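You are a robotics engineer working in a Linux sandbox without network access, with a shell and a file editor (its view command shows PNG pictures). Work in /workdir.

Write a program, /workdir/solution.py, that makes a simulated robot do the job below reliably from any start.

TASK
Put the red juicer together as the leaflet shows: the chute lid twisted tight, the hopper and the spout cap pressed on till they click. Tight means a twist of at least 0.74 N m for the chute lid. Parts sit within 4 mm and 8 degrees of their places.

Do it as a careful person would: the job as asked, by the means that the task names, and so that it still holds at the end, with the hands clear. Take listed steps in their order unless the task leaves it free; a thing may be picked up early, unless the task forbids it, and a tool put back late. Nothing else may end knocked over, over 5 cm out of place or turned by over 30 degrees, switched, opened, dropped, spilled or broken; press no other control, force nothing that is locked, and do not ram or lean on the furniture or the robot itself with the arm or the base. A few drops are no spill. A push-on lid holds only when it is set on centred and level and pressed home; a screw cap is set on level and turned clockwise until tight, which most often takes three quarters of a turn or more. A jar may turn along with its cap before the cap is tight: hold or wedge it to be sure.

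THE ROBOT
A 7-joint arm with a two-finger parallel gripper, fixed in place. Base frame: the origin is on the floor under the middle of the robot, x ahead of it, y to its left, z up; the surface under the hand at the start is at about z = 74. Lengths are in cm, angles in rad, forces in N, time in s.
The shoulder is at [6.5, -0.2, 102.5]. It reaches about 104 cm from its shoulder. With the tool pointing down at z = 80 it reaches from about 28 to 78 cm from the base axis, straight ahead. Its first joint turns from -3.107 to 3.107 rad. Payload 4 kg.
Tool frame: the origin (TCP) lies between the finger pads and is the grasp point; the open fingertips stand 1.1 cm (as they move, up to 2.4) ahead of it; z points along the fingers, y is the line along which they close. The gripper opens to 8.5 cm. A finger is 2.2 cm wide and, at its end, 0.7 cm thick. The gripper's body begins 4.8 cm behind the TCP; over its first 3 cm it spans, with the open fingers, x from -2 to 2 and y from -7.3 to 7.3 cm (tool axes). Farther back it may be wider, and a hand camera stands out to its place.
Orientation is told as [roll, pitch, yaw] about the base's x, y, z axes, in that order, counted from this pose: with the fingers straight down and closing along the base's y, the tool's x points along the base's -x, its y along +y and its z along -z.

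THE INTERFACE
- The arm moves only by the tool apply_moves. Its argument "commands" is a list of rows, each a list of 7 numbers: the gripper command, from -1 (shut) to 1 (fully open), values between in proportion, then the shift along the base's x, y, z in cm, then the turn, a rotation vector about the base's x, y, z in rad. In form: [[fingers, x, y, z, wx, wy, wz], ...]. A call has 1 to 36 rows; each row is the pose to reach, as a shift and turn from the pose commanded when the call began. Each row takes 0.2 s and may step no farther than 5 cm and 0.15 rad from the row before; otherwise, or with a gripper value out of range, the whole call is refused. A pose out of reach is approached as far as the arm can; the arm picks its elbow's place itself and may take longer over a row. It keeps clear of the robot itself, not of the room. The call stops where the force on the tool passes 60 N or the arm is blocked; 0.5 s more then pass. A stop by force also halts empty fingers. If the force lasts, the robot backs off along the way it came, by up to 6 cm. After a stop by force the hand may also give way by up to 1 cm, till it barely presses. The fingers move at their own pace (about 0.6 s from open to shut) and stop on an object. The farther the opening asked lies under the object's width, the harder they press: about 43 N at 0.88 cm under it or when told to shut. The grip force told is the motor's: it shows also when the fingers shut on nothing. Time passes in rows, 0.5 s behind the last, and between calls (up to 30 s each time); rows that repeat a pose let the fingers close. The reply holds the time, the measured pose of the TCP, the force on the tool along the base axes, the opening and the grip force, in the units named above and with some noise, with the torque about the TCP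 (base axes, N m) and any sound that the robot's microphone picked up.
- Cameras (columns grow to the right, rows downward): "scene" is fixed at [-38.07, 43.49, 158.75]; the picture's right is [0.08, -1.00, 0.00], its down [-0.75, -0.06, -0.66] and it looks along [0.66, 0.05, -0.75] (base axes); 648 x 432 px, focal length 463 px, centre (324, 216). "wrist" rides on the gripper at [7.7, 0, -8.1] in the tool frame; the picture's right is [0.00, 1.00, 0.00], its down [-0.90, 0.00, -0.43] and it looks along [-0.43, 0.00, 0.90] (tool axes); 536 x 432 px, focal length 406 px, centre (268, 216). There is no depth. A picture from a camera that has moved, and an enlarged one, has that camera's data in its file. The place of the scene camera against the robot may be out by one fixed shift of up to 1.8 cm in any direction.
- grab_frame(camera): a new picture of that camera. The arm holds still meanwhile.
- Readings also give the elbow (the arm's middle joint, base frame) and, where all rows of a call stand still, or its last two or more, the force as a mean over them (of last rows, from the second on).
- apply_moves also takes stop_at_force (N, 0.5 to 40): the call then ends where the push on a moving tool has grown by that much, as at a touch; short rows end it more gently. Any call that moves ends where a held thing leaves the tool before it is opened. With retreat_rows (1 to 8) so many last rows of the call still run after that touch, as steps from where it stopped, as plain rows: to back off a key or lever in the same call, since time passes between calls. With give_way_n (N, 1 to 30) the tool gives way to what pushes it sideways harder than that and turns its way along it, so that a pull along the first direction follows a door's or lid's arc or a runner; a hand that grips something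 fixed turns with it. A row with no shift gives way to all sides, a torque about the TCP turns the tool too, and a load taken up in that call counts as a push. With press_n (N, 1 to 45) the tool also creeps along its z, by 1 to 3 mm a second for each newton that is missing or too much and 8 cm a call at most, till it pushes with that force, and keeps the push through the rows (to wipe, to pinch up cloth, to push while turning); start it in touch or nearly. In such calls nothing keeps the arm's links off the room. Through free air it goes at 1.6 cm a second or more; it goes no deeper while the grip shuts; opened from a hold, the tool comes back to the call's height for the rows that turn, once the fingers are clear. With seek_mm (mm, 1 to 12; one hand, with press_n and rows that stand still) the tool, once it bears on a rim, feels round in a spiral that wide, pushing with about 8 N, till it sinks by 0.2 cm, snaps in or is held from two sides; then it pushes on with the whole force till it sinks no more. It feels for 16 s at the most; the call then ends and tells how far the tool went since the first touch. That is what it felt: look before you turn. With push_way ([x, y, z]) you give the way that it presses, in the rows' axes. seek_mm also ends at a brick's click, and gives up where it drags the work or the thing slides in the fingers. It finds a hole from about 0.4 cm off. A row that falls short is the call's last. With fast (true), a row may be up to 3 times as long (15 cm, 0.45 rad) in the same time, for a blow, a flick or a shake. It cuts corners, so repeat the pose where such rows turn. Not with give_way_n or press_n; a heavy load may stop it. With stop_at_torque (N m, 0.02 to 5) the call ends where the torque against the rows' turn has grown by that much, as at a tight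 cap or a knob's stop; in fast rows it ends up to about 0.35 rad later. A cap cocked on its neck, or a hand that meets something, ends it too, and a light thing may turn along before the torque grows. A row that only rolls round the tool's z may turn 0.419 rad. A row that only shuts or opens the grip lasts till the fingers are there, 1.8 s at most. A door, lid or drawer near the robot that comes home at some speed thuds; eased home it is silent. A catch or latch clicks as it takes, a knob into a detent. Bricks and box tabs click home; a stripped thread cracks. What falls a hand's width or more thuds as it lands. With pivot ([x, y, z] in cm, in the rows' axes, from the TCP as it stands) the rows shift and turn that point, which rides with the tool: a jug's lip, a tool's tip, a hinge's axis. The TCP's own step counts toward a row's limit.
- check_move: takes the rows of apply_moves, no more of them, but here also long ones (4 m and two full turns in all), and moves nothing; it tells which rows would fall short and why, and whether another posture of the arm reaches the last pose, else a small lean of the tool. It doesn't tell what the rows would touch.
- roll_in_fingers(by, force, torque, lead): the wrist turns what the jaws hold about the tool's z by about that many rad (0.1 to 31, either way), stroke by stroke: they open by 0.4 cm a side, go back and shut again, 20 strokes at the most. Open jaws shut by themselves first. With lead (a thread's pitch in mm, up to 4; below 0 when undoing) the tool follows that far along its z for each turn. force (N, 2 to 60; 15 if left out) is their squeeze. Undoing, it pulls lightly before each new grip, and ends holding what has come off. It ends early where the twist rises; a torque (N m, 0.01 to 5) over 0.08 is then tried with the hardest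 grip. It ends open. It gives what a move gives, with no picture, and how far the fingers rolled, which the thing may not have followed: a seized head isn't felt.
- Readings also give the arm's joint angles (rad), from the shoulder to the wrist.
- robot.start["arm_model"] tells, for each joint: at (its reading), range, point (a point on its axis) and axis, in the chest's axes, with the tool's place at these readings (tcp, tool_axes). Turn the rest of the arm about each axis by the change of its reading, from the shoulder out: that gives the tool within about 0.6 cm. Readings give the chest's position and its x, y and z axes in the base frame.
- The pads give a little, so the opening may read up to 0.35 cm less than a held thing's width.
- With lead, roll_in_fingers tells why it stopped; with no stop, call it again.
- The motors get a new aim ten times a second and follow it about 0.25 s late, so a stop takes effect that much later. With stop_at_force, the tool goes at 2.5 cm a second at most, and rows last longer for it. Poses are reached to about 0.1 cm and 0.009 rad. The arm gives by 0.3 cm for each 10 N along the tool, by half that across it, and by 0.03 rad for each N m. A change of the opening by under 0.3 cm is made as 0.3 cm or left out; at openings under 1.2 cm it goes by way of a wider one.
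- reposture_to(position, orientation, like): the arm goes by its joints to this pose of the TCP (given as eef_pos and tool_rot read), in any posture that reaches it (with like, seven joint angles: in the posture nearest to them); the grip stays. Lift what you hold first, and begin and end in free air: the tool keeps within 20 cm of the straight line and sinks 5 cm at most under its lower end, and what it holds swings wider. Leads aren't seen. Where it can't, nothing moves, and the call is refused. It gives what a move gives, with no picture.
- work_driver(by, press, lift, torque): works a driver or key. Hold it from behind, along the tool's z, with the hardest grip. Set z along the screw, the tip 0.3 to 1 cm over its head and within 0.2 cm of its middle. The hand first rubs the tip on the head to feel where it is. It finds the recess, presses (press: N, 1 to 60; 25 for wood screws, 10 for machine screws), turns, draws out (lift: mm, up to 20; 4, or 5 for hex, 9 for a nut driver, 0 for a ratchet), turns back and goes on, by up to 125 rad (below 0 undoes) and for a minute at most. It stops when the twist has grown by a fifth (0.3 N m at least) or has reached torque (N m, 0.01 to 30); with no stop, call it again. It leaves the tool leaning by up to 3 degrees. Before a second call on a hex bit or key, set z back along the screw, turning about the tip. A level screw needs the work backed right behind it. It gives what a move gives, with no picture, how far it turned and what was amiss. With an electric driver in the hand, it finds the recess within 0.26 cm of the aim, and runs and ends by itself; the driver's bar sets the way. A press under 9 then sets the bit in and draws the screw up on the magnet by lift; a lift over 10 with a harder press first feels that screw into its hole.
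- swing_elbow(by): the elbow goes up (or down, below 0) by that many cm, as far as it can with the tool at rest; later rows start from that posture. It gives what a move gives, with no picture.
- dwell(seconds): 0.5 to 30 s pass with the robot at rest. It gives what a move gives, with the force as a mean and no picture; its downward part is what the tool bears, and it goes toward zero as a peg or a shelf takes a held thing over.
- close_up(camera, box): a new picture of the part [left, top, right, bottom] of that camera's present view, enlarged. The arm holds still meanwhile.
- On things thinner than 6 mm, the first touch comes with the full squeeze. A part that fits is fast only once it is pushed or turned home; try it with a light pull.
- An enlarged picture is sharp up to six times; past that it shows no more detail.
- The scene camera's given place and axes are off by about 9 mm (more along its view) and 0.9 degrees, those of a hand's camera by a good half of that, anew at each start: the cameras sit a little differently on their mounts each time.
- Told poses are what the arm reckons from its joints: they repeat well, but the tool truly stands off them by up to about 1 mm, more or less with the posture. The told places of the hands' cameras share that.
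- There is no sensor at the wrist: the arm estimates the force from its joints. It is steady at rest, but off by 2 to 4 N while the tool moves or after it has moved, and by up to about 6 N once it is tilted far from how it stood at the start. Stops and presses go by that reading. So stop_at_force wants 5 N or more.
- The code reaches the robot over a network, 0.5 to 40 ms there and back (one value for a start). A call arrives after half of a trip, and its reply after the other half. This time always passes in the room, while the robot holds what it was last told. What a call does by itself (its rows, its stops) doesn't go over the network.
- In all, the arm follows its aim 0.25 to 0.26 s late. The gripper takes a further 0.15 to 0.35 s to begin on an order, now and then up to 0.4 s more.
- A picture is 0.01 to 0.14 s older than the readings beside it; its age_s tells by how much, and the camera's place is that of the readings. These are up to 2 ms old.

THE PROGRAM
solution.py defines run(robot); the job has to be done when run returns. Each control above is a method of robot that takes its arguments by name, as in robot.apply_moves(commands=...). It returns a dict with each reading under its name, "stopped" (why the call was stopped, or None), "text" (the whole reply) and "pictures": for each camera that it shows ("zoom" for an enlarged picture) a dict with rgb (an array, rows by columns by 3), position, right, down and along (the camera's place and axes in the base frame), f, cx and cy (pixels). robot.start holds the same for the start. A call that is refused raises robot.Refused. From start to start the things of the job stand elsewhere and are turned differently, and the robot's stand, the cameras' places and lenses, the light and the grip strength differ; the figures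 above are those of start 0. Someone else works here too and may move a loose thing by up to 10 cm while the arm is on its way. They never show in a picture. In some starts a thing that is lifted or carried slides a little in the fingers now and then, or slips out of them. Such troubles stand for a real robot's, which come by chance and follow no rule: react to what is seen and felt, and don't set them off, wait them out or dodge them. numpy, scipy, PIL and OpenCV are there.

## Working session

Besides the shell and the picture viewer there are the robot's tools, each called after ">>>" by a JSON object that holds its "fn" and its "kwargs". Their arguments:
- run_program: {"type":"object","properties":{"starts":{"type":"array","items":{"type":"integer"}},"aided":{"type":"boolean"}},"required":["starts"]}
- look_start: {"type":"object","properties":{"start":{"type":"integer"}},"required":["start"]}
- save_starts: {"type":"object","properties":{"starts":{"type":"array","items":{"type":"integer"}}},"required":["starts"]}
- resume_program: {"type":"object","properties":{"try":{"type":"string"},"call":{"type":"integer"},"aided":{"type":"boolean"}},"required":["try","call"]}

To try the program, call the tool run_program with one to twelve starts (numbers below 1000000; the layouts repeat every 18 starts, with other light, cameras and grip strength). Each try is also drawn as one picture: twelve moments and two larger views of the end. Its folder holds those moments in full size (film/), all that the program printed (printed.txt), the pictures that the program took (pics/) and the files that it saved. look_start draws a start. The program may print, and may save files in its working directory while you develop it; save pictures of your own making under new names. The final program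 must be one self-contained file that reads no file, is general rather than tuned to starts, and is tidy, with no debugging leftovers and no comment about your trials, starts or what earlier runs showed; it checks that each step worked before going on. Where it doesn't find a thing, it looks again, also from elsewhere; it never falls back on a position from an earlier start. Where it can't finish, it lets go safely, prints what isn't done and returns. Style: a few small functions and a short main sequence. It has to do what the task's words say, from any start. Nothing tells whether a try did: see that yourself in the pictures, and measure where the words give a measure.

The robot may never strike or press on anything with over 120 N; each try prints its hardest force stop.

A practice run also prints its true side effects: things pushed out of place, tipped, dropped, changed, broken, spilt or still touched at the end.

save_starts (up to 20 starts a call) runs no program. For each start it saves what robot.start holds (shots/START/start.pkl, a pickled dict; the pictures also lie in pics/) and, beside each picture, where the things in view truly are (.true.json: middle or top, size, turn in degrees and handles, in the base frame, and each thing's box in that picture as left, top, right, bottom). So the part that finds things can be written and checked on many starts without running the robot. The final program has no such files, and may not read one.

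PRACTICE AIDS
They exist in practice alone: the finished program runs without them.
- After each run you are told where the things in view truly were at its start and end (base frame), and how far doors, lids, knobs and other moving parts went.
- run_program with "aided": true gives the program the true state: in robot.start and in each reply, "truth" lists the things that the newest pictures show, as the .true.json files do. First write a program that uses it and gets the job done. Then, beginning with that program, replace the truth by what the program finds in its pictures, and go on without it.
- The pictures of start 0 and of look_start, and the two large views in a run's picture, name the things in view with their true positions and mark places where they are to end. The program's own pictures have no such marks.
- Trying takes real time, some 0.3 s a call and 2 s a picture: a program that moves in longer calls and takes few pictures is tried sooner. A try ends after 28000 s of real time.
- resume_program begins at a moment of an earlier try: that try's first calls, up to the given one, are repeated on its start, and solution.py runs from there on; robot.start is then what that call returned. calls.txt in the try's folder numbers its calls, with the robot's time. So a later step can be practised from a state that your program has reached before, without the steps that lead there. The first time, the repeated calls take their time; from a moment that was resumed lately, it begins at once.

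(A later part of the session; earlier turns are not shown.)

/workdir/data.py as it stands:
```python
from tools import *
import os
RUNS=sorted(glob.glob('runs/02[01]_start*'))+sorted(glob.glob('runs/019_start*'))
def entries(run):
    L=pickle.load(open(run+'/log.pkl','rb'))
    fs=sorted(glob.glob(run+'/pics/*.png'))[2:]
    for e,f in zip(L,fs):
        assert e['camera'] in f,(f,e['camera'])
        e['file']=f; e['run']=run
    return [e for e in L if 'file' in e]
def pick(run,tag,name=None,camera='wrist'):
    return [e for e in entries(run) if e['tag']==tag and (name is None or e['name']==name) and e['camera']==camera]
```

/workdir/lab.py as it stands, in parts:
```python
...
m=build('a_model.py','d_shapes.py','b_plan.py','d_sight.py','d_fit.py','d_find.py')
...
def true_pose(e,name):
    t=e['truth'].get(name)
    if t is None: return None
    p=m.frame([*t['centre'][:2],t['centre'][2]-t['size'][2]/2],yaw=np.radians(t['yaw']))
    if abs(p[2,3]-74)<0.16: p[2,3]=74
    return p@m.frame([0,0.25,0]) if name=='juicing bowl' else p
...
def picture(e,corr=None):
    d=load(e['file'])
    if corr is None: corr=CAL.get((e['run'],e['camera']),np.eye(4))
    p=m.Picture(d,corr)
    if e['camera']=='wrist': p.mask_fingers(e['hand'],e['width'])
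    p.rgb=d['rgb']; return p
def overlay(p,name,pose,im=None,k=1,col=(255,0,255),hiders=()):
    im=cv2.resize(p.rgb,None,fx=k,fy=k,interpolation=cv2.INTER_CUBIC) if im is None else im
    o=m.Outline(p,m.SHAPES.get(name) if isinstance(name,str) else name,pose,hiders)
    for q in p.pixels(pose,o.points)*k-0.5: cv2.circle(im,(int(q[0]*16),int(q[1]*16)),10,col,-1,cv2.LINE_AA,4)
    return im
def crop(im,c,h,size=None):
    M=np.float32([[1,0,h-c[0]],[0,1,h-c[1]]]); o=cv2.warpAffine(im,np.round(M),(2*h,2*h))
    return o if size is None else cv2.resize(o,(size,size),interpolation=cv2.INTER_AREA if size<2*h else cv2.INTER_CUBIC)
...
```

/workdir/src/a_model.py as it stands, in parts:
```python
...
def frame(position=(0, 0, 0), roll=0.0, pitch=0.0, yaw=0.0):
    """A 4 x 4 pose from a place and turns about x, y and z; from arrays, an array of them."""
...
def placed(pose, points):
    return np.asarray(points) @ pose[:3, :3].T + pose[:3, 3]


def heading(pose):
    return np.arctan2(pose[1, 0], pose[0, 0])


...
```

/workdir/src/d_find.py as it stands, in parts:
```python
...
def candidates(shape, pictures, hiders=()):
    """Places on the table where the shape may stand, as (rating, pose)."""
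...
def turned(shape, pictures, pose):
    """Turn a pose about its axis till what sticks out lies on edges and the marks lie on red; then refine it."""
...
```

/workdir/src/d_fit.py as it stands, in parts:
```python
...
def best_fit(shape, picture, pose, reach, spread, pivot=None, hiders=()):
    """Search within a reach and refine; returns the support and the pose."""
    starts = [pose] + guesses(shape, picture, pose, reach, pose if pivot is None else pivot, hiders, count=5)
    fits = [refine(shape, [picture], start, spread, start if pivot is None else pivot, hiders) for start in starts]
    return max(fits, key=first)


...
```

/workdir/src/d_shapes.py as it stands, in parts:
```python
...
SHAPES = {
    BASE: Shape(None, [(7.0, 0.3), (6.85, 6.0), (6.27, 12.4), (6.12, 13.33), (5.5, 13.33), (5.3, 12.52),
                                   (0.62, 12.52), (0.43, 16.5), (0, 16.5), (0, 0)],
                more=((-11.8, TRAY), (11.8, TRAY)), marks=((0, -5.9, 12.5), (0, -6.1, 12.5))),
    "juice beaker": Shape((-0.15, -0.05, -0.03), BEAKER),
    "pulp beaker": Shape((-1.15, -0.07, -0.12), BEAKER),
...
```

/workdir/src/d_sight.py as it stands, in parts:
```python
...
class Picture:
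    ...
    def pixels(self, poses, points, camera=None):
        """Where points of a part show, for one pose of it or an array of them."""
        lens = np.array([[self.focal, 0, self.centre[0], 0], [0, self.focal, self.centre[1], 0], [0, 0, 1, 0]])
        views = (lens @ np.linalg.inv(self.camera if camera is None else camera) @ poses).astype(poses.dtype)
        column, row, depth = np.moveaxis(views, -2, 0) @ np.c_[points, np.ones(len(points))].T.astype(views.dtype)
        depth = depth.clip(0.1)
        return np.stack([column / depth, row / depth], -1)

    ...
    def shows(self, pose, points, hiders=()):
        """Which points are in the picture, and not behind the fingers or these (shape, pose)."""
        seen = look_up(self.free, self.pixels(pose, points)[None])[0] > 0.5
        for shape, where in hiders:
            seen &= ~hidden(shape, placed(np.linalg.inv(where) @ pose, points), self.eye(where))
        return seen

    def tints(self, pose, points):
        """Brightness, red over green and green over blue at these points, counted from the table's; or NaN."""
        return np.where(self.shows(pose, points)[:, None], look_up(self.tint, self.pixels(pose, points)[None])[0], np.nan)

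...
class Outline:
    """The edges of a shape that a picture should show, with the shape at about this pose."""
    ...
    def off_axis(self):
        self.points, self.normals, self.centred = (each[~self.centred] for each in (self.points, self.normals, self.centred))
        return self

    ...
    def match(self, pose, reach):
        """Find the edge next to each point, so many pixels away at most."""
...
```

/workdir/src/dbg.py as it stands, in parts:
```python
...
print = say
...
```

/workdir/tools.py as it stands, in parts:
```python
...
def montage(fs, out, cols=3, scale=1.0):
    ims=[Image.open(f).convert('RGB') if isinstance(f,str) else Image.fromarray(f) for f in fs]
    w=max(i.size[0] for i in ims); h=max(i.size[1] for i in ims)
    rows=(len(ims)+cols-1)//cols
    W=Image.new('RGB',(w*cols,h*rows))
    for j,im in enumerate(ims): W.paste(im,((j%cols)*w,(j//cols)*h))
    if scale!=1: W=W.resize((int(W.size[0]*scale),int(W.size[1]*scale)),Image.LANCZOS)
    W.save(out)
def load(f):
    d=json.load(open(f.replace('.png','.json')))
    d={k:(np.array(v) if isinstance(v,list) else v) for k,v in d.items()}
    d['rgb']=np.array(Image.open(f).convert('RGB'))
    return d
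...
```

```bash
cd /workdir && cat > v.py <<'E'
import pickle, glob, numpy as np
r='runs/023_start49'
L=pickle.load(open(r+'/log.pkl','rb')); b=None
for i,e in enumerate(L):
    b=e['truth'].get('motor base',b); t=e['truth'].get('shaft seal')
    if t and t['centre'][2]>80 and e['call']<380: print(e['call'],e['name'],e['tag'][-3:],np.round(np.subtract(t['centre'],b['centre']),2),t['tilt'],b['centre'],b['yaw'],b['tilt'], np.round(e['at']['motor base'][:2,3],2))
E
python v.py; cat tools.py | head -40
```

```text
134 shaft seal ['set_in', 'grip', 'look'] [ 0.1  0.1 10.8] 2 [48.3, 14.4, 82.2] -89.0 0 [48.43 14.46]
234 shaft seal ['set_in', 'grip', 'look'] [ 0.   0.  10.6] 1 [48.3, 14.4, 82.2] -89.0 0 [48.43 14.5 ]
239 shaft seal ['verify', 'locate', 'look'] [0.1 0.  5. ] 0 [48.3, 14.4, 82.2] -89.0 0 [48.43 14.5 ]
243 juicing bowl ['grasp', 'locate', 'look'] [0.1 0.  5. ] 0 [48.3, 14.4, 82.2] -89.0 0 [48.43 14.5 ]
246 juicing bowl ['grasp', 'locate', 'look'] [0.1 0.  5. ] 0 [48.3, 14.4, 82.2] -89.0 0 [48.43 14.5 ]
250 juicing bowl ['set_in', 'grip', 'look'] [0.1 0.  5. ] 0 [48.3, 14.4, 82.2] -89.0 0 [48.43 14.5 ]
254 juicing bowl ['set_in', 'grip', 'look'] [0.1 0.  5. ] 0 [48.3, 14.4, 82.2] -89.0 0 [48.43 14.5 ]
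310 juicing bowl ['views_round', 'view', 'look'] [-0.1  0.   5. ] 0 [48.3, 14.4, 82.2] -89.0 0 [48.43 14.5 ]
313 juicing bowl ['views_round', 'view', 'look'] [-0.1  0.   5. ] 0 [48.3, 14.4, 82.2] -89.0 0 [48.43 14.5 ]
318 juicing bowl ['views_round', 'view', 'look'] [-0.1  0.   5. ] 0 [48.3, 14.4, 82.2] -89.0 0 [48.43 14.5 ]
321 juicing bowl ['views_round', 'view', 'look'] [-0.1  0.   5. ] 0 [48.3, 14.4, 82.2] -89.0 0 [48.43 14.5 ]
326 juicing bowl ['views_round', 'view', 'look'] [-0.1  0.   5. ] 0 [48.3, 14.4, 82.2] -89.0 0 [48.43 14.5 ]
328 juicing bowl ['views_round', 'view', 'look'] [-0.1  0.   5. ] 0 [48.3, 14.4, 82.2] -89.0 0 [48.43 14.5 ]
331 juicing bowl ['views_round', 'view', 'look'] [-0.1  0.   5. ] 0 [48.3, 14.4, 82.2] -89.0 0 [48.42 14.49]
333 juicing bowl ['views_round', 'view', 'look'] [-0.1  0.   5. ] 0 [48.3, 14.4, 82.2] -89.0 0 [48.42 14.49]
338 juicing bowl ['views_round', 'view', 'look'] [-0.1  0.   5. ] 0 [48.3, 14.4, 82.2] -89.0 0 [48.42 14.49]
343 juicing bowl ['views_round', 'view', 'look'] [-0.1  0.   5. ] 0 [48.3, 14.4, 82.2] -89.0 0 [48.42 14.49]
345 juicing bowl ['views_round', 'view', 'look'] [-0.1  0.   5. ] 0 [48.3, 14.4, 82.2] -89.0 0 [48.42 14.49]
348 juicing bowl ['views_round', 'view', 'look'] [-0.1  0.   5. ] 0 [48.3, 14.4, 82.2] -89.0 0 [48.42 14.49]
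353 juicing bowl ['grasp', 'locate', 'look'] [-0.1  0.   5. ] 0 [48.3, 14.4, 82.2] -89.0 0 [48.42 14.48]
355 juicing bowl ['grasp', 'locate', 'look'] [-0.1  0.   5. ] 0 [48.3, 14.4, 82.2] -89.0 0 [48.42 14.48]
359 juicing bowl ['set_in', 'grip', 'look'] [-0.1  0.   5. ] 0 [48.3, 14.4, 82.2] -89.0 0 [48.42 14.48]
361 juicing bowl ['set_in', 'grip', 'look'] [-0.1  0.   5. ] 0 [48.3, 14.4, 82.2] -89.0 0 [48.42 14.48]
367 juicing bowl ['verify', 'locate', 'look'] [0. 0. 5.] 0 [48.3, 14.4, 82.2] -89.0 0 [48.42 14.48]
369 spout cap ['grasp', 'locate', 'look'] [0. 0. 5.] 0 [48.3, 14.4, 82.2] -89.0 0 [48.42 14.48]
372 spout cap ['grasp', 'locate', 'look'] [0. 0. 5.] 0 [48.3, 14.4, 82.2] -89.0 0 [48.42 14.48]
376 spout cap ['set_in', 'grip', 'look'] [0. 0. 5.] 0 [48.3, 14.4, 82.2] -89.0 0 [48.42 14.48]
378 spout cap ['set_in', 'grip', 'look'] [0. 0. 5.] 0 [48.3, 14.4, 82.2] -89.0 0 [48.42 14.48]
import json, pickle, numpy as np
def truth(j):
    d={}
    for c in ('scene','wrist'):
        for t in json.load(open(f'shots/{j}/pics/000_{c}.true.json'))['things']:
            d[t['name']]=t
    return d
from PIL import Image
import glob
def montage(fs, out, cols=3, scale=1.0):
    ims=[Image.open(f).convert('RGB') if isinstance(f,str) else Image.fromarray(f) for f in fs]
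    w=max(i.size[0] for i in ims); h=max(i.size[1] for i in ims)
    rows=(len(ims)+cols-1)//cols
    W=Image.new('RGB',(w*cols,h*rows))
    for j,im in enumerate(ims): W.paste(im,((j%cols)*w,(j//cols)*h))
    if scale!=1: W=W.resize((int(W.size[0]*scale),int(W.size[1]*scale)),Image.LANCZOS)
    W.save(out)
def load(f):
    d=json.load(open(f.replace('.png','.json')))
    d={k:(np.array(v) if isinstance(v,list) else v) for k,v in d.items()}
    d['rgb']=np.array(Image.open(f).convert('RGB'))
    return d
import cv2
from scipy.ndimage import map_coordinates, gaussian_filter, gaussian_filter1d
from scipy.optimize import minimize
def project(pic, P):
    d=np.asarray(P,float)-pic['position']; z=d@pic['along']
    return np.stack([pic['cx']+pic['f']*(d@pic['right'])/z, pic['cy']+pic['f']*(d@pic['down'])/z],-1)
def ring(c,r,z,n=120):
    a=np.arange(n)*2*np.pi/n
    return np.stack([c[0]+r*np.cos(a),c[1]+r*np.sin(a),np.full(n,z)],-1)
def sample(img,uv):
    return np.stack([map_coordinates(img[...,k],[uv[...,1]-0.5,uv[...,0]-0.5],order=1,mode='nearest') for k in range(img.shape[2])],-1)
def edge(pic,img,c,r,z,d=None):
    P=ring(c,r,z); uv=project(pic,P); t=np.roll(uv,-1,0)-np.roll(uv,1,0); t/=np.linalg.norm(t,axis=1)[:,None]; n=np.stack([t[:,1],-t[:,0]],1)
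    return np.sqrt(np.linalg.norm(sample(img,uv+n)-sample(img,uv-n),axis=1)).mean()
def draw(pic,c,circles,img=None,col=(255,0,255)):
    img=pic['rgb'].copy() if img is None else img
    for r,z in circles:
        uv=project(pic,ring(c,r,z,72))-0.5
```

```bash
cd /workdir && cat > t11.py <<'E'
from lab import *
from multiprocessing import Pool
B='juicing bowl'
def work(r):
    out=[]
    for e in entries(r):
        if e['name']==B and e['tag'][-2]=='grip' and B in e['truth']:
            p=picture(e,e['correction']); hand=e['hand']; pose=hand@np.linalg.inv(e['grip']); t=e['truth'][B]
            spread=(0.2,0.1,0.3,0.01,0.03,0.063)
            s,f=m.best_fit(m.SHAPES[B],p,pose,(0.3,0.2,0.5,0,0.03,0.09),spread,hand)
            err=lambda f:'%s %5.1f'%(np.round(m.placed(f,(0,-0.25,3.6))-t['centre'],2),(np.degrees(m.heading(f))-t['yaw']+180)%360-180)
            s2,f2=m.best_fit(m.SHAPES[B],p,f,(0,0,0,0,0,0.12),(0.1,0.1,0.1,0.01,0.01,0.05))
            g=np.linalg.inv(pose)@hand
            o=m.Outline(p,m.SHAPES[B],f).off_axis()
            out.append('%s %d grip at %4.0f n %d| prior %s | %.2f %s | %.2f %s'%(r[5:],e['call'],np.degrees(np.arctan2(g[1,3],g[0,3])),len(o.points),err(pose),s,err(f),s2,err(f2)))
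    return out
if __name__=='__main__':
    with Pool(2) as P:
        for o in P.map(work,sorted(glob.glob('runs/02[23]*'))): print('\n'.join(o))
E
export OMP_NUM_THREADS=1 OPENBLAS_NUM_THREADS=1; time python t11.py
```

```text
022_start36 185 grip at  -70 n 45| prior [-0.05 -0.01  0.03]   0.5 | 0.61 [-0.02  0.01  0.12]  -0.0 | 0.62 [-0.02  0.01  0.12]  -0.0
022_start36 187 grip at  -70 n 46| prior [ 0.02 -0.01  0.01]  -0.0 | 0.53 [-0.07  0.   -0.18]   0.3 | 0.54 [-0.08  0.   -0.19]   0.3
022_start39 118 grip at  -49 n 114| prior [-0.13 -0.58 -0.15]   5.3 | 0.75 [-0.11  0.    0.03]   0.3 | 0.76 [-0.1   0.01  0.03]   0.3
022_start39 120 grip at  -49 n 114| prior [-0.03  0.12  0.04]   0.2 | 0.55 [-0.05  0.04  0.13]   0.2 | 0.56 [-0.06  0.05  0.12]   0.2
023_start37 121 grip at  -79 n 66| prior [-0.19 -0.18 -0.1 ]   3.5 | 0.83 [0.05 0.1  0.12]   0.4 | 0.83 [0.04 0.1  0.11]   0.4
023_start37 123 grip at  -80 n 67| prior [ 0.03 -0.08  0.09]  -0.0 | 0.65 [ 0.06 -0.07  0.09]  -0.1 | 0.65 [ 0.07 -0.07  0.08]  -0.1
023_start38 225 grip at   80 n 22| prior [-0.13  0.06 -0.08]   0.3 | 0.60 [-0.08  0.    0.07]   3.6 | 0.61 [-0.08  0.    0.07]   3.6
023_start38 229 grip at   77 n 20| prior [ 0.01 -0.08  0.04]   3.6 | 0.58 [-0.04  0.05  0.21]  -0.3 | 0.60 [-0.05  0.06  0.21]  -2.8
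023_start40 183 grip at  -80 n 41| prior [-0.03  0.03  0.05]   1.5 | 0.75 [0.08 0.01 0.08]   0.7 | 0.76 [0.07 0.01 0.08]   0.7
023_start40 186 grip at  -80 n 46| prior [ 0.08 -0.16  0.27]   3.3 | 0.58 [-0.03 -0.02 -0.11]   0.9 | 0.59 [-0.03  0.01 -0.15]   0.9
023_start41 123 grip at  -80 n 44| prior [-0.03  0.03 -0.06]  -0.7 | 0.65 [0.01 0.02 0.02]  -0.4 | 0.66 [0.   0.02 0.01]  -0.4
023_start41 126 grip at  -81 n 44| prior [-0.02  0.03  0.03]  -0.0 | 0.61 [-0.05  0.06 -0.13]   0.5 | 0.60 [-0.05  0.07 -0.13]   0.4
023_start42 136 grip at  -40 n 98| prior [-0.1  -0.01 -0.04]   0.2 | 0.63 [ 0.01 -0.05  0.01]   0.5 | 0.63 [ 0.01 -0.06 -0.  ]   0.6
023_start42 138 grip at  -40 n 99| prior [-0.02 -0.02  0.06]  -0.5 | 0.53 [ 0.02  0.02 -0.06]  -0.6 | 0.53 [ 0.02  0.01 -0.06]  -0.6
023_start43 247 grip at  -50 n 92| prior [-0.06 -0.05 -0.01]   0.9 | 0.75 [ 0.06  0.1  -0.  ]  -0.7 | 0.76 [ 0.06  0.1  -0.  ]  -0.7
023_start43 249 grip at  -50 n 90| prior [ 0.12 -0.07  0.06]  -0.6 | 0.60 [ 0.06 -0.   -0.01]  -0.7 | 0.60 [ 0.07 -0.01  0.  ]  -0.7
023_start44 124 grip at -140 n 177| prior [-0.03  0.09  0.02]  -0.0 | 0.59 [-0.03  0.01  0.07]   0.2 | 0.60 [-0.03  0.01  0.07]   0.2
023_start44 127 grip at -140 n 177| prior [-0.02  0.06  0.17]   0.3 | 0.59 [-0.03 -0.02  0.13]   0.3 | 0.59 [-0.03 -0.02  0.13]   0.3
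023_start45 142 grip at  -80 n 46| prior [-0.02 -0.03  0.06]   0.3 | 0.64 [ 0.03 -0.05  0.11]   0.2 | 0.65 [ 0.03 -0.05  0.12]   0.2
023_start45 145 grip at  -80 n 47| prior [ 0.01 -0.1   0.01]   0.3 | 0.54 [-0.08 -0.02 -0.12]   1.0 | 0.55 [-0.08 -0.01 -0.14]   1.1
023_start46 234 grip at   80 n 22| prior [-0.08  0.09 -0.02]   1.0 | 0.47 [-0.06 -0.04  0.  ]   4.3 | 0.46 [-0.06 -0.04  0.01]   4.3
023_start46 236 grip at   77 n 23| prior [ 0.09 -0.07 -0.02]   4.0 | 0.51 [-0.02 -0.14 -0.19]   4.0 | 0.50 [-0.01 -0.15 -0.2 ]   4.0
023_start47 241 grip at  -78 n 114| prior [-0.34 -0.39 -0.04]   6.9 | 0.54 [0.1  0.03 0.17]   3.2 | 0.70 [0.08 0.03 0.15]   0.9
023_start47 243 grip at  -81 n 113| prior [-0.04 -0.14  0.12]   3.3 | 0.52 [-0.06 -0.11  0.09]   2.5 | 0.59 [-0.07 -0.09  0.09]  -1.2
023_start48 209 grip at -140 n 166| prior [-0.03  0.06  0.  ]   0.7 | 0.66 [-0.02 -0.    0.02]  -0.1 | 0.67 [-0.02  0.    0.02]  -0.1
023_start48 214 grip at -139 n 166| prior [-0.05 -0.01  0.03]   0.3 | 0.56 [-0.01  0.    0.06]   0.3 | 0.57 [-0.    0.01  0.07]   0.3
023_start49 250 grip at -140 n 165| prior [0.04 0.05 0.01]  -0.3 | 0.62 [0.04 0.06 0.1 ]  -0.9 | 0.62 [0.04 0.07 0.11]  -0.8
023_start49 254 grip at -139 n 165| prior [ 0.07 -0.02  0.14]  -0.4 | 0.59 [0.05 0.03 0.08]  -0.5 | 0.60 [0.06 0.03 0.09]  -0.5
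023_start49 359 grip at -140 n 167| prior [ 0.03  0.02 -0.05]   0.8 | 0.60 [0.07 0.03 0.06]  -0.2 | 0.61 [0.07 0.03 0.09]  -0.3
023_start49 361 grip at -139 n 166| prior [ 0.03 -0.05  0.09]  -0.2 | 0.59 [0.02 0.06 0.06]  -0.4 | 0.59 [0.01 0.06 0.05]  -0.4
real	0m11.986s
user	0m19.137s
sys	0m0.691s
```

```bash
cd /workdir && sed -i 's/(0.3,0.2,0.5,0,0.03,0.09)/(0.3,0.2,0.5,0,0.03,0.15)/' t11.py && export OMP_NUM_THREADS=1 OPENBLAS_NUM_THREADS=1 && python t11.py | cut -d'|' -f1,3 | grep -E "start(38|39|46|47|37|40)"; cat > v.py <<'E'
from lab import *
r='runs/023_start40'; E=entries(r)
corr=[e['correction'] for e in E if e['name']][0]
es=[e for e in E if e['name'] is None and e['camera']=='wrist'][1:]
ps=[picture(e,corr) for e in es]
print([(e['call'],e['truth'].get('motor base',{}).get('centre')) for e in es])
c=sorted(m.candidates(m.SHAPES[m.BASE],ps),key=m.first,reverse=True)
print([(round(s,2),p[:2,3].round(2)) for s,p in c])
for s,p in c[:2]:
    s,q=m.turned(m.SHAPES[m.BASE],ps,p); print(s,q[:2,3],np.degrees(m.heading(q)))
T=true_pose(es[0],m.BASE)
for yaw in (0,np.pi):
    print([np.round(p.tints(T@m.frame(yaw=yaw),m.SHAPES[m.BASE].marks)[:,1],2).tolist() for p in ps])
ims=[]
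for p in ps:
    c=p.pixels(T,[(0,0,12)])[0]
    if 0<c[0]<536 and 0<c[1]<432:
        im=p.rgb.copy()
        for yaw,col in ((0,(0,255,0)),(np.pi,(0,0,255))):
            for q in p.pixels(T@m.frame(yaw=yaw),m.SHAPES[m.BASE].marks): cv2.circle(im,(int(q[0]),int(q[1])),1,col,-1)
        ims.append(crop(im,c,190,400))
montage(ims,'pics/v.png',3)
E
python v.py
```

```text
022_start39 118 grip at  -49 n 112| 0.75 [-0.11  0.    0.01]   0.3 
022_start39 120 grip at  -49 n 114| 0.55 [-0.05  0.04  0.13]   0.2 
023_start37 121 grip at  -79 n 66| 0.83 [0.05 0.1  0.12]   0.4 
023_start37 123 grip at  -80 n 67| 0.65 [ 0.06 -0.07  0.09]  -0.1 
023_start38 225 grip at   80 n 22| 0.60 [-0.08  0.    0.07]   3.6 
023_start38 229 grip at   77 n 20| 0.58 [-0.04  0.05  0.21]  -0.3 
023_start40 183 grip at  -80 n 41| 0.75 [0.08 0.01 0.08]   0.7 
023_start40 186 grip at  -80 n 46| 0.58 [-0.03 -0.02 -0.11]   0.9 
023_start46 234 grip at   80 n 22| 0.47 [-0.06 -0.04  0.  ]   4.3 
023_start46 236 grip at   77 n 23| 0.51 [-0.02 -0.14 -0.19]   4.0 
023_start47 241 grip at  -78 n 114| 0.70 [0.07 0.04 0.09]   0.9 
023_start47 243 grip at  -81 n 113| 0.52 [-0.06 -0.11  0.09]   2.5 
[(13, [40.5, 33.6, 82.2]), (15, [40.5, 33.6, 82.2]), (18, [40.5, 33.6, 82.2]), (21, [40.5, 33.6, 82.2]), (26, [40.5, 33.6, 82.2]), (29, [40.5, 33.6, 82.2]), (34, [40.5, 33.6, 82.2]), (39, [40.5, 33.6, 82.2]), (44, [40.5, 33.6, 82.2]), (46, [40.5, 33.6, 82.2])]
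[(np.float32(0.66), array([40.54, 33.67])), (np.float32(0.12), array([13.98, 38.66])), (np.float32(0.11), array([69.02,  9.08])), (np.float32(0.11), array([70.05, 10.08])), (np.float32(0.09), array([38.93, 32.4 ])), (np.float32(0.09), array([17.58, 49.72])), (np.float32(0.08), array([20.08, 66.45])), (np.float32(0.07), array([73.51, 13.14])), (np.float32(0.06), array([43.06, 32.62])), (np.float32(0.06), array([39.37, 36.51])), (np.float32(0.06), array([72.54, 13.55])), (np.float32(0.05), array([31.53, 64.91])), (np.float32(0.05), array([28.64, 24.56])), (np.float32(0.04), array([30.62, 22.62])), (np.float32(-0.02), array([44.64, 37.81]))]
0.63480735 [40.54551455 33.67241326] -44.194802134376815
0.15155783 [13.97622798 38.63084024] 54.910055831029
[[0.4699999988079071, 0.38999998569488525], [0.6499999761581421, 0.5699999928474426], [0.5799999833106995, 0.3799999952316284], [0.3100000023841858, 0.3499999940395355], [nan, nan], [nan, nan], [nan, nan], [nan, nan], [nan, nan], [0.4699999988079071, 0.3400000035762787]]
[[-0.10999999940395355, -0.10999999940395355], [-0.11999999731779099, -0.18000000715255737], [-0.10999999940395355, -0.10999999940395355], [-0.10999999940395355, -0.15000000596046448], [nan, nan], [nan, nan], [-0.05999999865889549, 0.0], [nan, nan], [nan, nan], [-0.10999999940395355, -0.10000000149011612]]
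```

View /workdir/pics/v.png

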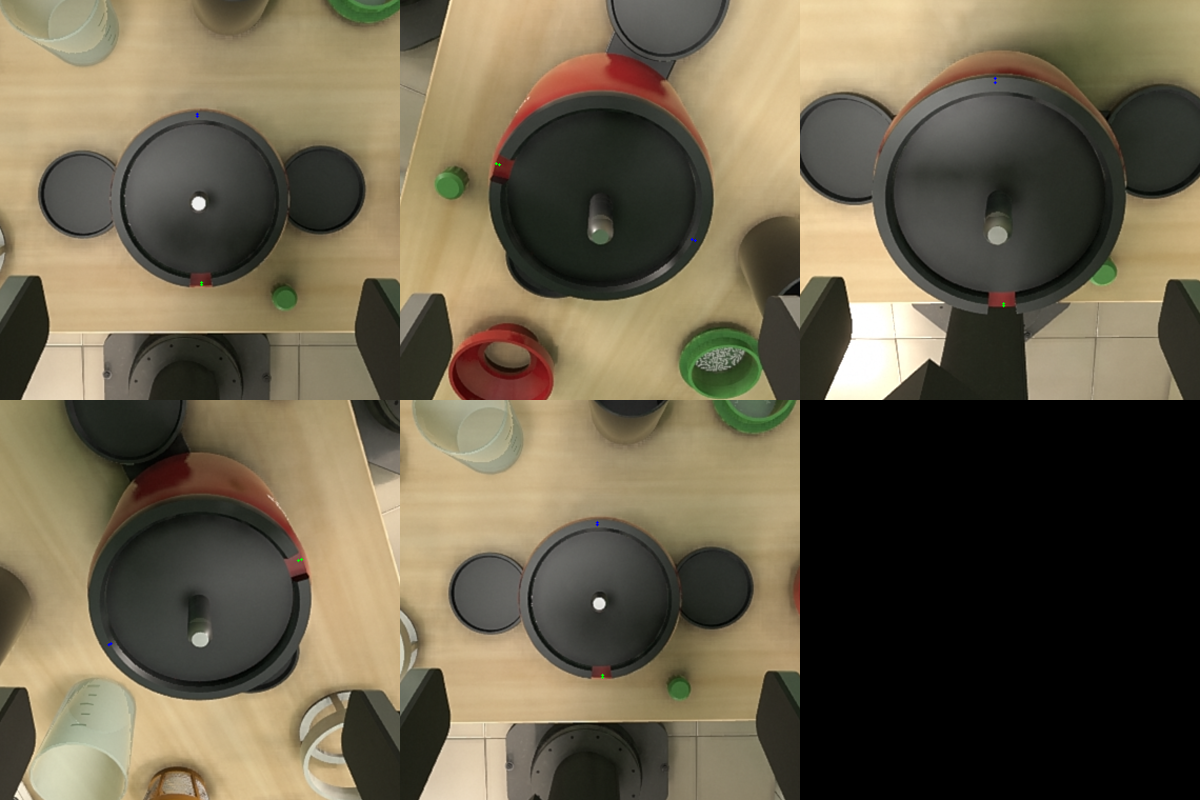

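```bash
cd /workdir && export OMP_NUM_THREADS=1 OPENBLAS_NUM_THREADS=1 && cat > v.py <<'E'
from lab import *
r='runs/023_start40'; E=entries(r)
corr=[e['correction'] for e in E if e['name']][0]
es=[e for e in E if e['name'] is None and e['camera']=='wrist'][5:]
ps=[picture(e,corr) for e in es]
c=sorted(m.candidates(m.SHAPES[m.BASE],ps),key=m.first,reverse=True)
print([(round(s,2),p[:2,3].round(2)) for s,p in c][:3])
for s,p in c[:2]:
    s,q=m.turned(m.SHAPES[m.BASE],ps,p); print(s,q[:2,3],np.degrees(m.heading(q)))
T=true_pose(es[0],m.BASE); print(T[:2,3])
p0=c[0][1]
print([v.shows(p0,[m.UP])[0] for v in ps])
for yaw in (0,np.pi):
    Q=T@m.frame(yaw=yaw); Q[:2,3]=p0[:2,3]
    print([np.round(p.tints(Q,m.SHAPES[m.BASE].marks)[:,1],2).tolist() for p in ps])
ims=[overlay(p,m.BASE,p0) for p in ps]
montage(ims,'pics/v.png',3)
E
python v.py
```

```text
[(np.float32(0.21), array([41.05, 33.8 ])), (np.float32(0.13), array([28.61, 24.5 ])), (np.float32(0.12), array([13.98, 38.66]))]
0.35706213 [40.87749023 33.77095586] 134.97789825073573
0.13755648 [28.60846669 24.51472661] -130.79436764828094
[40.5 33.6]
[np.False_, np.False_, np.True_, np.False_, np.False_, np.True_]
[[nan, nan], [nan, nan], [nan, nan], [nan, nan], [nan, nan], [0.3799999952316284, 0.4399999976158142]]
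[[nan, nan], [nan, nan], [0.6399999856948853, 0.8199999928474426], [nan, nan], [nan, nan], [0.05999999865889549, 0.0]]
```

View /workdir/pics/v.png

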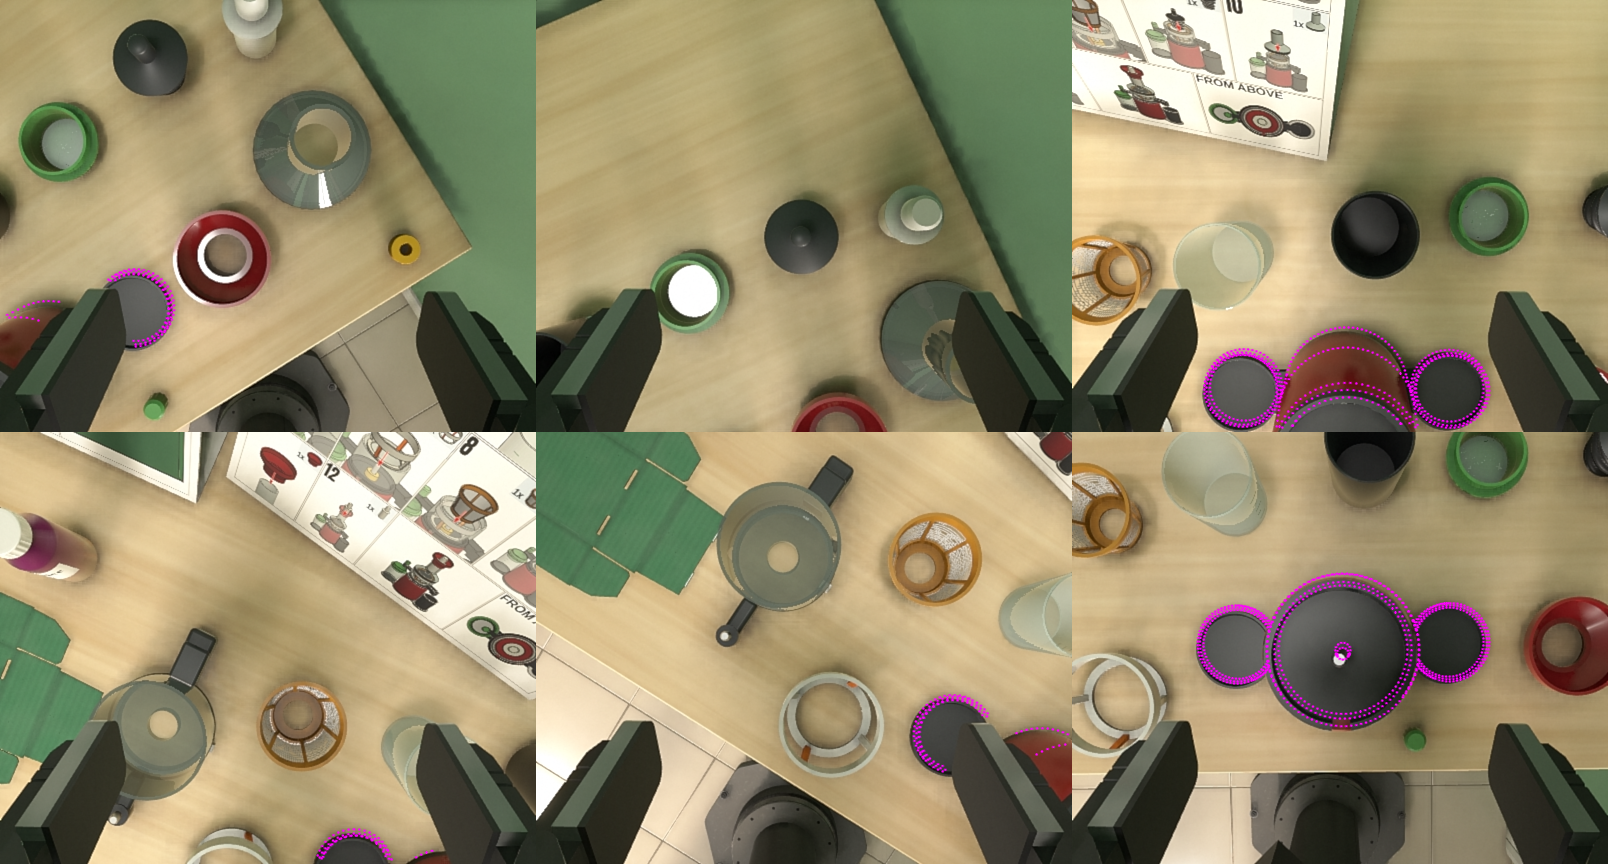

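```bash
cd /workdir && cat > v.py <<'E'
import re,glob,numpy as np,collections
D=collections.defaultdict(list); S=[]
for r in sorted(glob.glob('runs/02[23]*')):
    name=None; tag=None
    for l in open(r+'/log.txt'):
        if l.startswith('====='): name=' '.join(l.split()[1:3])
        if ' picture ' in l: tag='verify' if 'verify' in l else 'grip' if 'grip' in l else 'other'
        g=re.match(r'\s+fit motor base (\S+) miss \[(.*)\] yaw (\S+)',l)
        if g and name: D[name,tag].append([float(g[1])]+[float(x) for x in g[2].split()]+[float(g[3])])
        g=re.match(r'\s+juicer miss \[(.*)\] yaw (\S+)',l)
        if g: S.append([float(x) for x in g[1].split()][:2])
for k,v in D.items():
    v=np.array(v); v=v[v[:,0]>0.125]; e=np.hypot(v[:,1],v[:,2])
    print(k,len(v),'support min %.2f med %.2f'%(v[:,0].min(),np.median(v[:,0])),'err med %.2f max %.2f'%(np.median(e),e.max()),'yaw max',abs(v[:,4]).max())
print(np.round(np.hypot(*np.array(S).T),2))
E
python v.py
```

```text
('juice beaker', 'grip') 14 support min 0.41 med 0.50 err med 0.09 max 0.18 yaw max 1.0
('juice beaker', 'verify') 14 support min 0.41 med 0.56 err med 0.08 max 0.14 yaw max 1.0
('pulp beaker', 'grip') 14 support min 0.34 med 0.57 err med 0.14 max 0.25 yaw max 0.0
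('pulp beaker', 'verify') 14 support min 0.44 med 0.57 err med 0.15 max 0.28 yaw max 1.0
('froth sieve', 'grip') 14 support min 0.32 med 0.41 err med 0.12 max 0.23 yaw max 2.0
('froth sieve', 'verify') 14 support min 0.39 med 0.47 err med 0.10 max 0.19 yaw max 1.0
('shaft seal', 'grip') 20 support min 0.44 med 0.51 err med 0.05 max 0.14 yaw max 1.0
('shaft seal', 'verify') 14 support min 0.48 med 0.55 err med 0.07 max 0.15 yaw max 1.0
('juicing bowl', 'grip') 15 support min 0.18 med 0.31 err med 0.07 max 0.16 yaw max 1.0
('juicing bowl', 'verify') 14 support min 0.27 med 0.34 err med 0.08 max 0.25 yaw max 1.0
('spout cap', 'grip') 15 support min 0.34 med 0.51 err med 0.11 max 0.30 yaw max 1.0
('spout cap', 'verify') 15 support min 0.27 med 0.48 err med 0.10 max 0.18 yaw max 1.0
('wiper cage', 'grip') 14 support min 0.33 med 0.41 err med 0.10 max 0.17 yaw max 2.0
('wiper cage', 'verify') 14 support min 0.33 med 0.45 err med 0.11 max 0.18 yaw max 1.0
('cone strainer', 'grip') 14 support min 0.31 med 0.38 err med 0.09 max 0.28 yaw max 1.0
('cone strainer', 'verify') 14 support min 0.31 med 0.39 err med 0.08 max 0.22 yaw max 1.0
('screw auger', 'grip') 14 support min 0.32 med 0.42 err med 0.10 max 0.22 yaw max 1.0
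('screw auger', 'verify') 14 support min 0.37 med 0.47 err med 0.12 max 0.28 yaw max 1.0
('chute lid', 'grip') 11 support min 0.33 med 0.45 err med 0.11 max 0.22 yaw max 2.0
('chute lid', 'verify') 23 support min 0.34 med 0.45 err med 0.08 max 0.26 yaw max 1.0
('feed hopper', 'grip') 12 support min 0.27 med 0.41 err med 0.09 max 0.17 yaw max 1.0
('feed hopper', 'verify') 24 support min 0.32 med 0.45 err med 0.11 max 0.23 yaw max 1.0
('food pusher', 'grip') 12 support min 0.36 med 0.49 err med 0.11 max 0.22 yaw max 1.0
('food pusher', 'verify') 12 support min 0.40 med 0.52 err med 0.11 max 0.21 yaw max 1.0
[0.67 0.11 0.12 0.17 0.21 0.15 0.22 0.09 0.01 0.02 0.03 0.04 0.03 0.01
 0.03 0.03 0.3  0.02 0.01 0.09 0.11 0.11 0.08 0.54 0.42 0.09 0.08 0.09
 0.4  0.02 0.8  0.02 0.26 0.13 0.13 0.73 0.08 0.48 0.08 0.2  0.02 0.
 0.03 0.02 0.64 0.01 0.03 0.76 0.07 0.1  0.16 0.13 0.14 0.21 0.16 0.15
 0.14]
```

```bash
cd /workdir && grep -h "MOVED" runs/02*/log.txt | cut -c1-200; grep -H -B1 -A1 "TROUBLE\|Trying again" runs/02[123]*/log.txt | grep "TROUBLE\|Trying" | sed 's/.log.txt//' | cut -c1-150 | grep -v "left the tool"; head -5 runs/023_start40/printed.txt; grep -n "moved\|Moved" runs/02*/printed.txt | head
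```

```text
   MOVED motor base [33.0, 46.9, 82.2] -> [37.4, 43.2, 82.2] -44.0 0 at hover juice beaker
   MOVED spout cap [29.7, 50.3, 90.6] -> [30.4, 50.7, 90.5] 23.0 1 at twist chute lid
   MOVED spout cap [30.4, 50.7, 90.5] -> [30.0, 50.4, 90.6] 27.0 0 at placed chute lid
   MOVED spout cap [23.3, 46.3, 90.6] -> [23.7, 46.7, 90.5] 86.0 0 at twist chute lid
   MOVED spout cap [23.7, 46.7, 90.5] -> [23.1, 46.2, 90.6] 90.0 0 at placed chute lid
   MOVED spout cap [45.9, 30.8, 90.6] -> [46.8, 30.7, 90.6] -96.0 0 at twist chute lid
   MOVED spout cap [46.8, 30.7, 90.6] -> [46.1, 30.7, 90.6] -92.0 0 at placed chute lid
   MOVED pulp beaker [50.3, 52.8, 78.8] -> [46.9, 57.6, 78.8] 69.0 0 at hover pulp beaker
   MOVED spout cap [20.6, 55.0, 90.6] -> [21.2, 55.4, 90.6] 142.0 0 at twist chute lid
   MOVED spout cap [21.2, 55.4, 90.6] -> [20.6, 54.9, 90.6] 146.0 0 at placed chute lid
   MOVED spout cap [25.8, 40.2, 90.6] -> [26.2, 40.5, 90.5] -57.0 0 at twist chute lid
   MOVED spout cap [26.2, 40.5, 90.5] -> [25.7, 40.1, 90.6] -53.0 0 at placed chute lid
   MOVED spout cap [18.6, 47.1, 90.6] -> [19.1, 47.5, 90.5] 152.0 0 at twist chute lid
   MOVED spout cap [19.1, 47.5, 90.5] -> [18.7, 47.2, 90.6] 155.0 0 at placed chute lid
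   MOVED spout cap [18.7, 54.2, 90.6] -> [19.2, 54.6, 90.6] -87.0 0 at twist chute lid
   MOVED spout cap [19.2, 54.6, 90.6] -> [18.6, 54.1, 90.6] -83.0 0 at placed chute lid
   MOVED spout cap [29.3, 43.7, 90.6] -> [29.7, 44.0, 90.5] -27.0 0 at twist chute lid
   MOVED spout cap [29.7, 44.0, 90.5] -> [29.1, 43.6, 90.6] -23.0 0 at placed chute lid
   MOVED spout cap [15.7, 45.0, 90.6] -> [16.1, 45.4, 90.7] -28.0 0 at twist chute lid
   MOVED spout cap [16.1, 45.4, 90.7] -> [15.7, 45.0, 90.6] -25.0 0 at placed chute lid
   MOVED spout cap [32.9, 40.1, 90.6] -> [33.3, 40.5, 90.5] -57.0 0 at twist chute lid
   MOVED spout cap [33.3, 40.5, 90.5] -> [32.8, 40.1, 90.6] -53.0 0 at placed chute lid
   MOVED spout cap [47.7, 24.8, 90.6] -> [48.7, 24.7, 90.5] 138.0 0 at twist chute lid
   MOVED spout cap [48.7, 24.7, 90.5] -> [48.0, 24.8, 90.6] 142.0 0 at placed chute lid
   MOVED motor base [40.5, 33.6, 82.2] -> [38.1, 36.9, 82.2] -45.0 0 at juice beaker 48
runs/021_start16:TROUBLE the pulp beaker is not where it was
runs/023_start37:Trying again: the chute lid is not where it should be.
runs/023_start37:Trying again: the chute lid is not where it should be.
runs/023_start37:Trying again: the chute lid is not where it should be.
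runs/023_start37:Trying again: the chute lid is not where it should be.
runs/023_start38:Trying again: the shaft seal does not go into its seat.
runs/023_start38:Trying again: there is no free way.
runs/023_start38:Trying again: there is no free way.
runs/023_start38:Trying again: there is no free way.
runs/023_start38:Trying again: there is no free way.
runs/023_start38:Trying again: the chute lid is not where it should be.
runs/023_start40:Trying again: the motor base has moved.
runs/023_start43:Trying again: the shaft seal does not go into its seat.
runs/023_start46:Trying again: the shaft seal does not go into its seat.
runs/023_start46:Trying again: the spout cap did not click.
runs/023_start47:Trying again: the shaft seal does not go into its seat.
runs/023_start48:Trying again: the shaft seal does not go into its seat.
runs/023_start49:Trying again: the shaft seal does not go into its seat.
runs/023_start49:Trying again: the juicing bowl does not go into its seat.
   MOVED motor base [40.5, 33.6, 82.2] -> [38.1, 36.9, 82.2] -45.0 0 at juice beaker 48
Trying again: the motor base has moved.
Trying again: the arm was stopped: stopped in row 3: the held thing left the tool; the commanded pose is now the measured one.
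The juicer is put together.
runs/020_start8/printed.txt:117:TROUBLE moved at near
runs/023_start40/printed.txt:2:Trying again: the motor base has moved.
```

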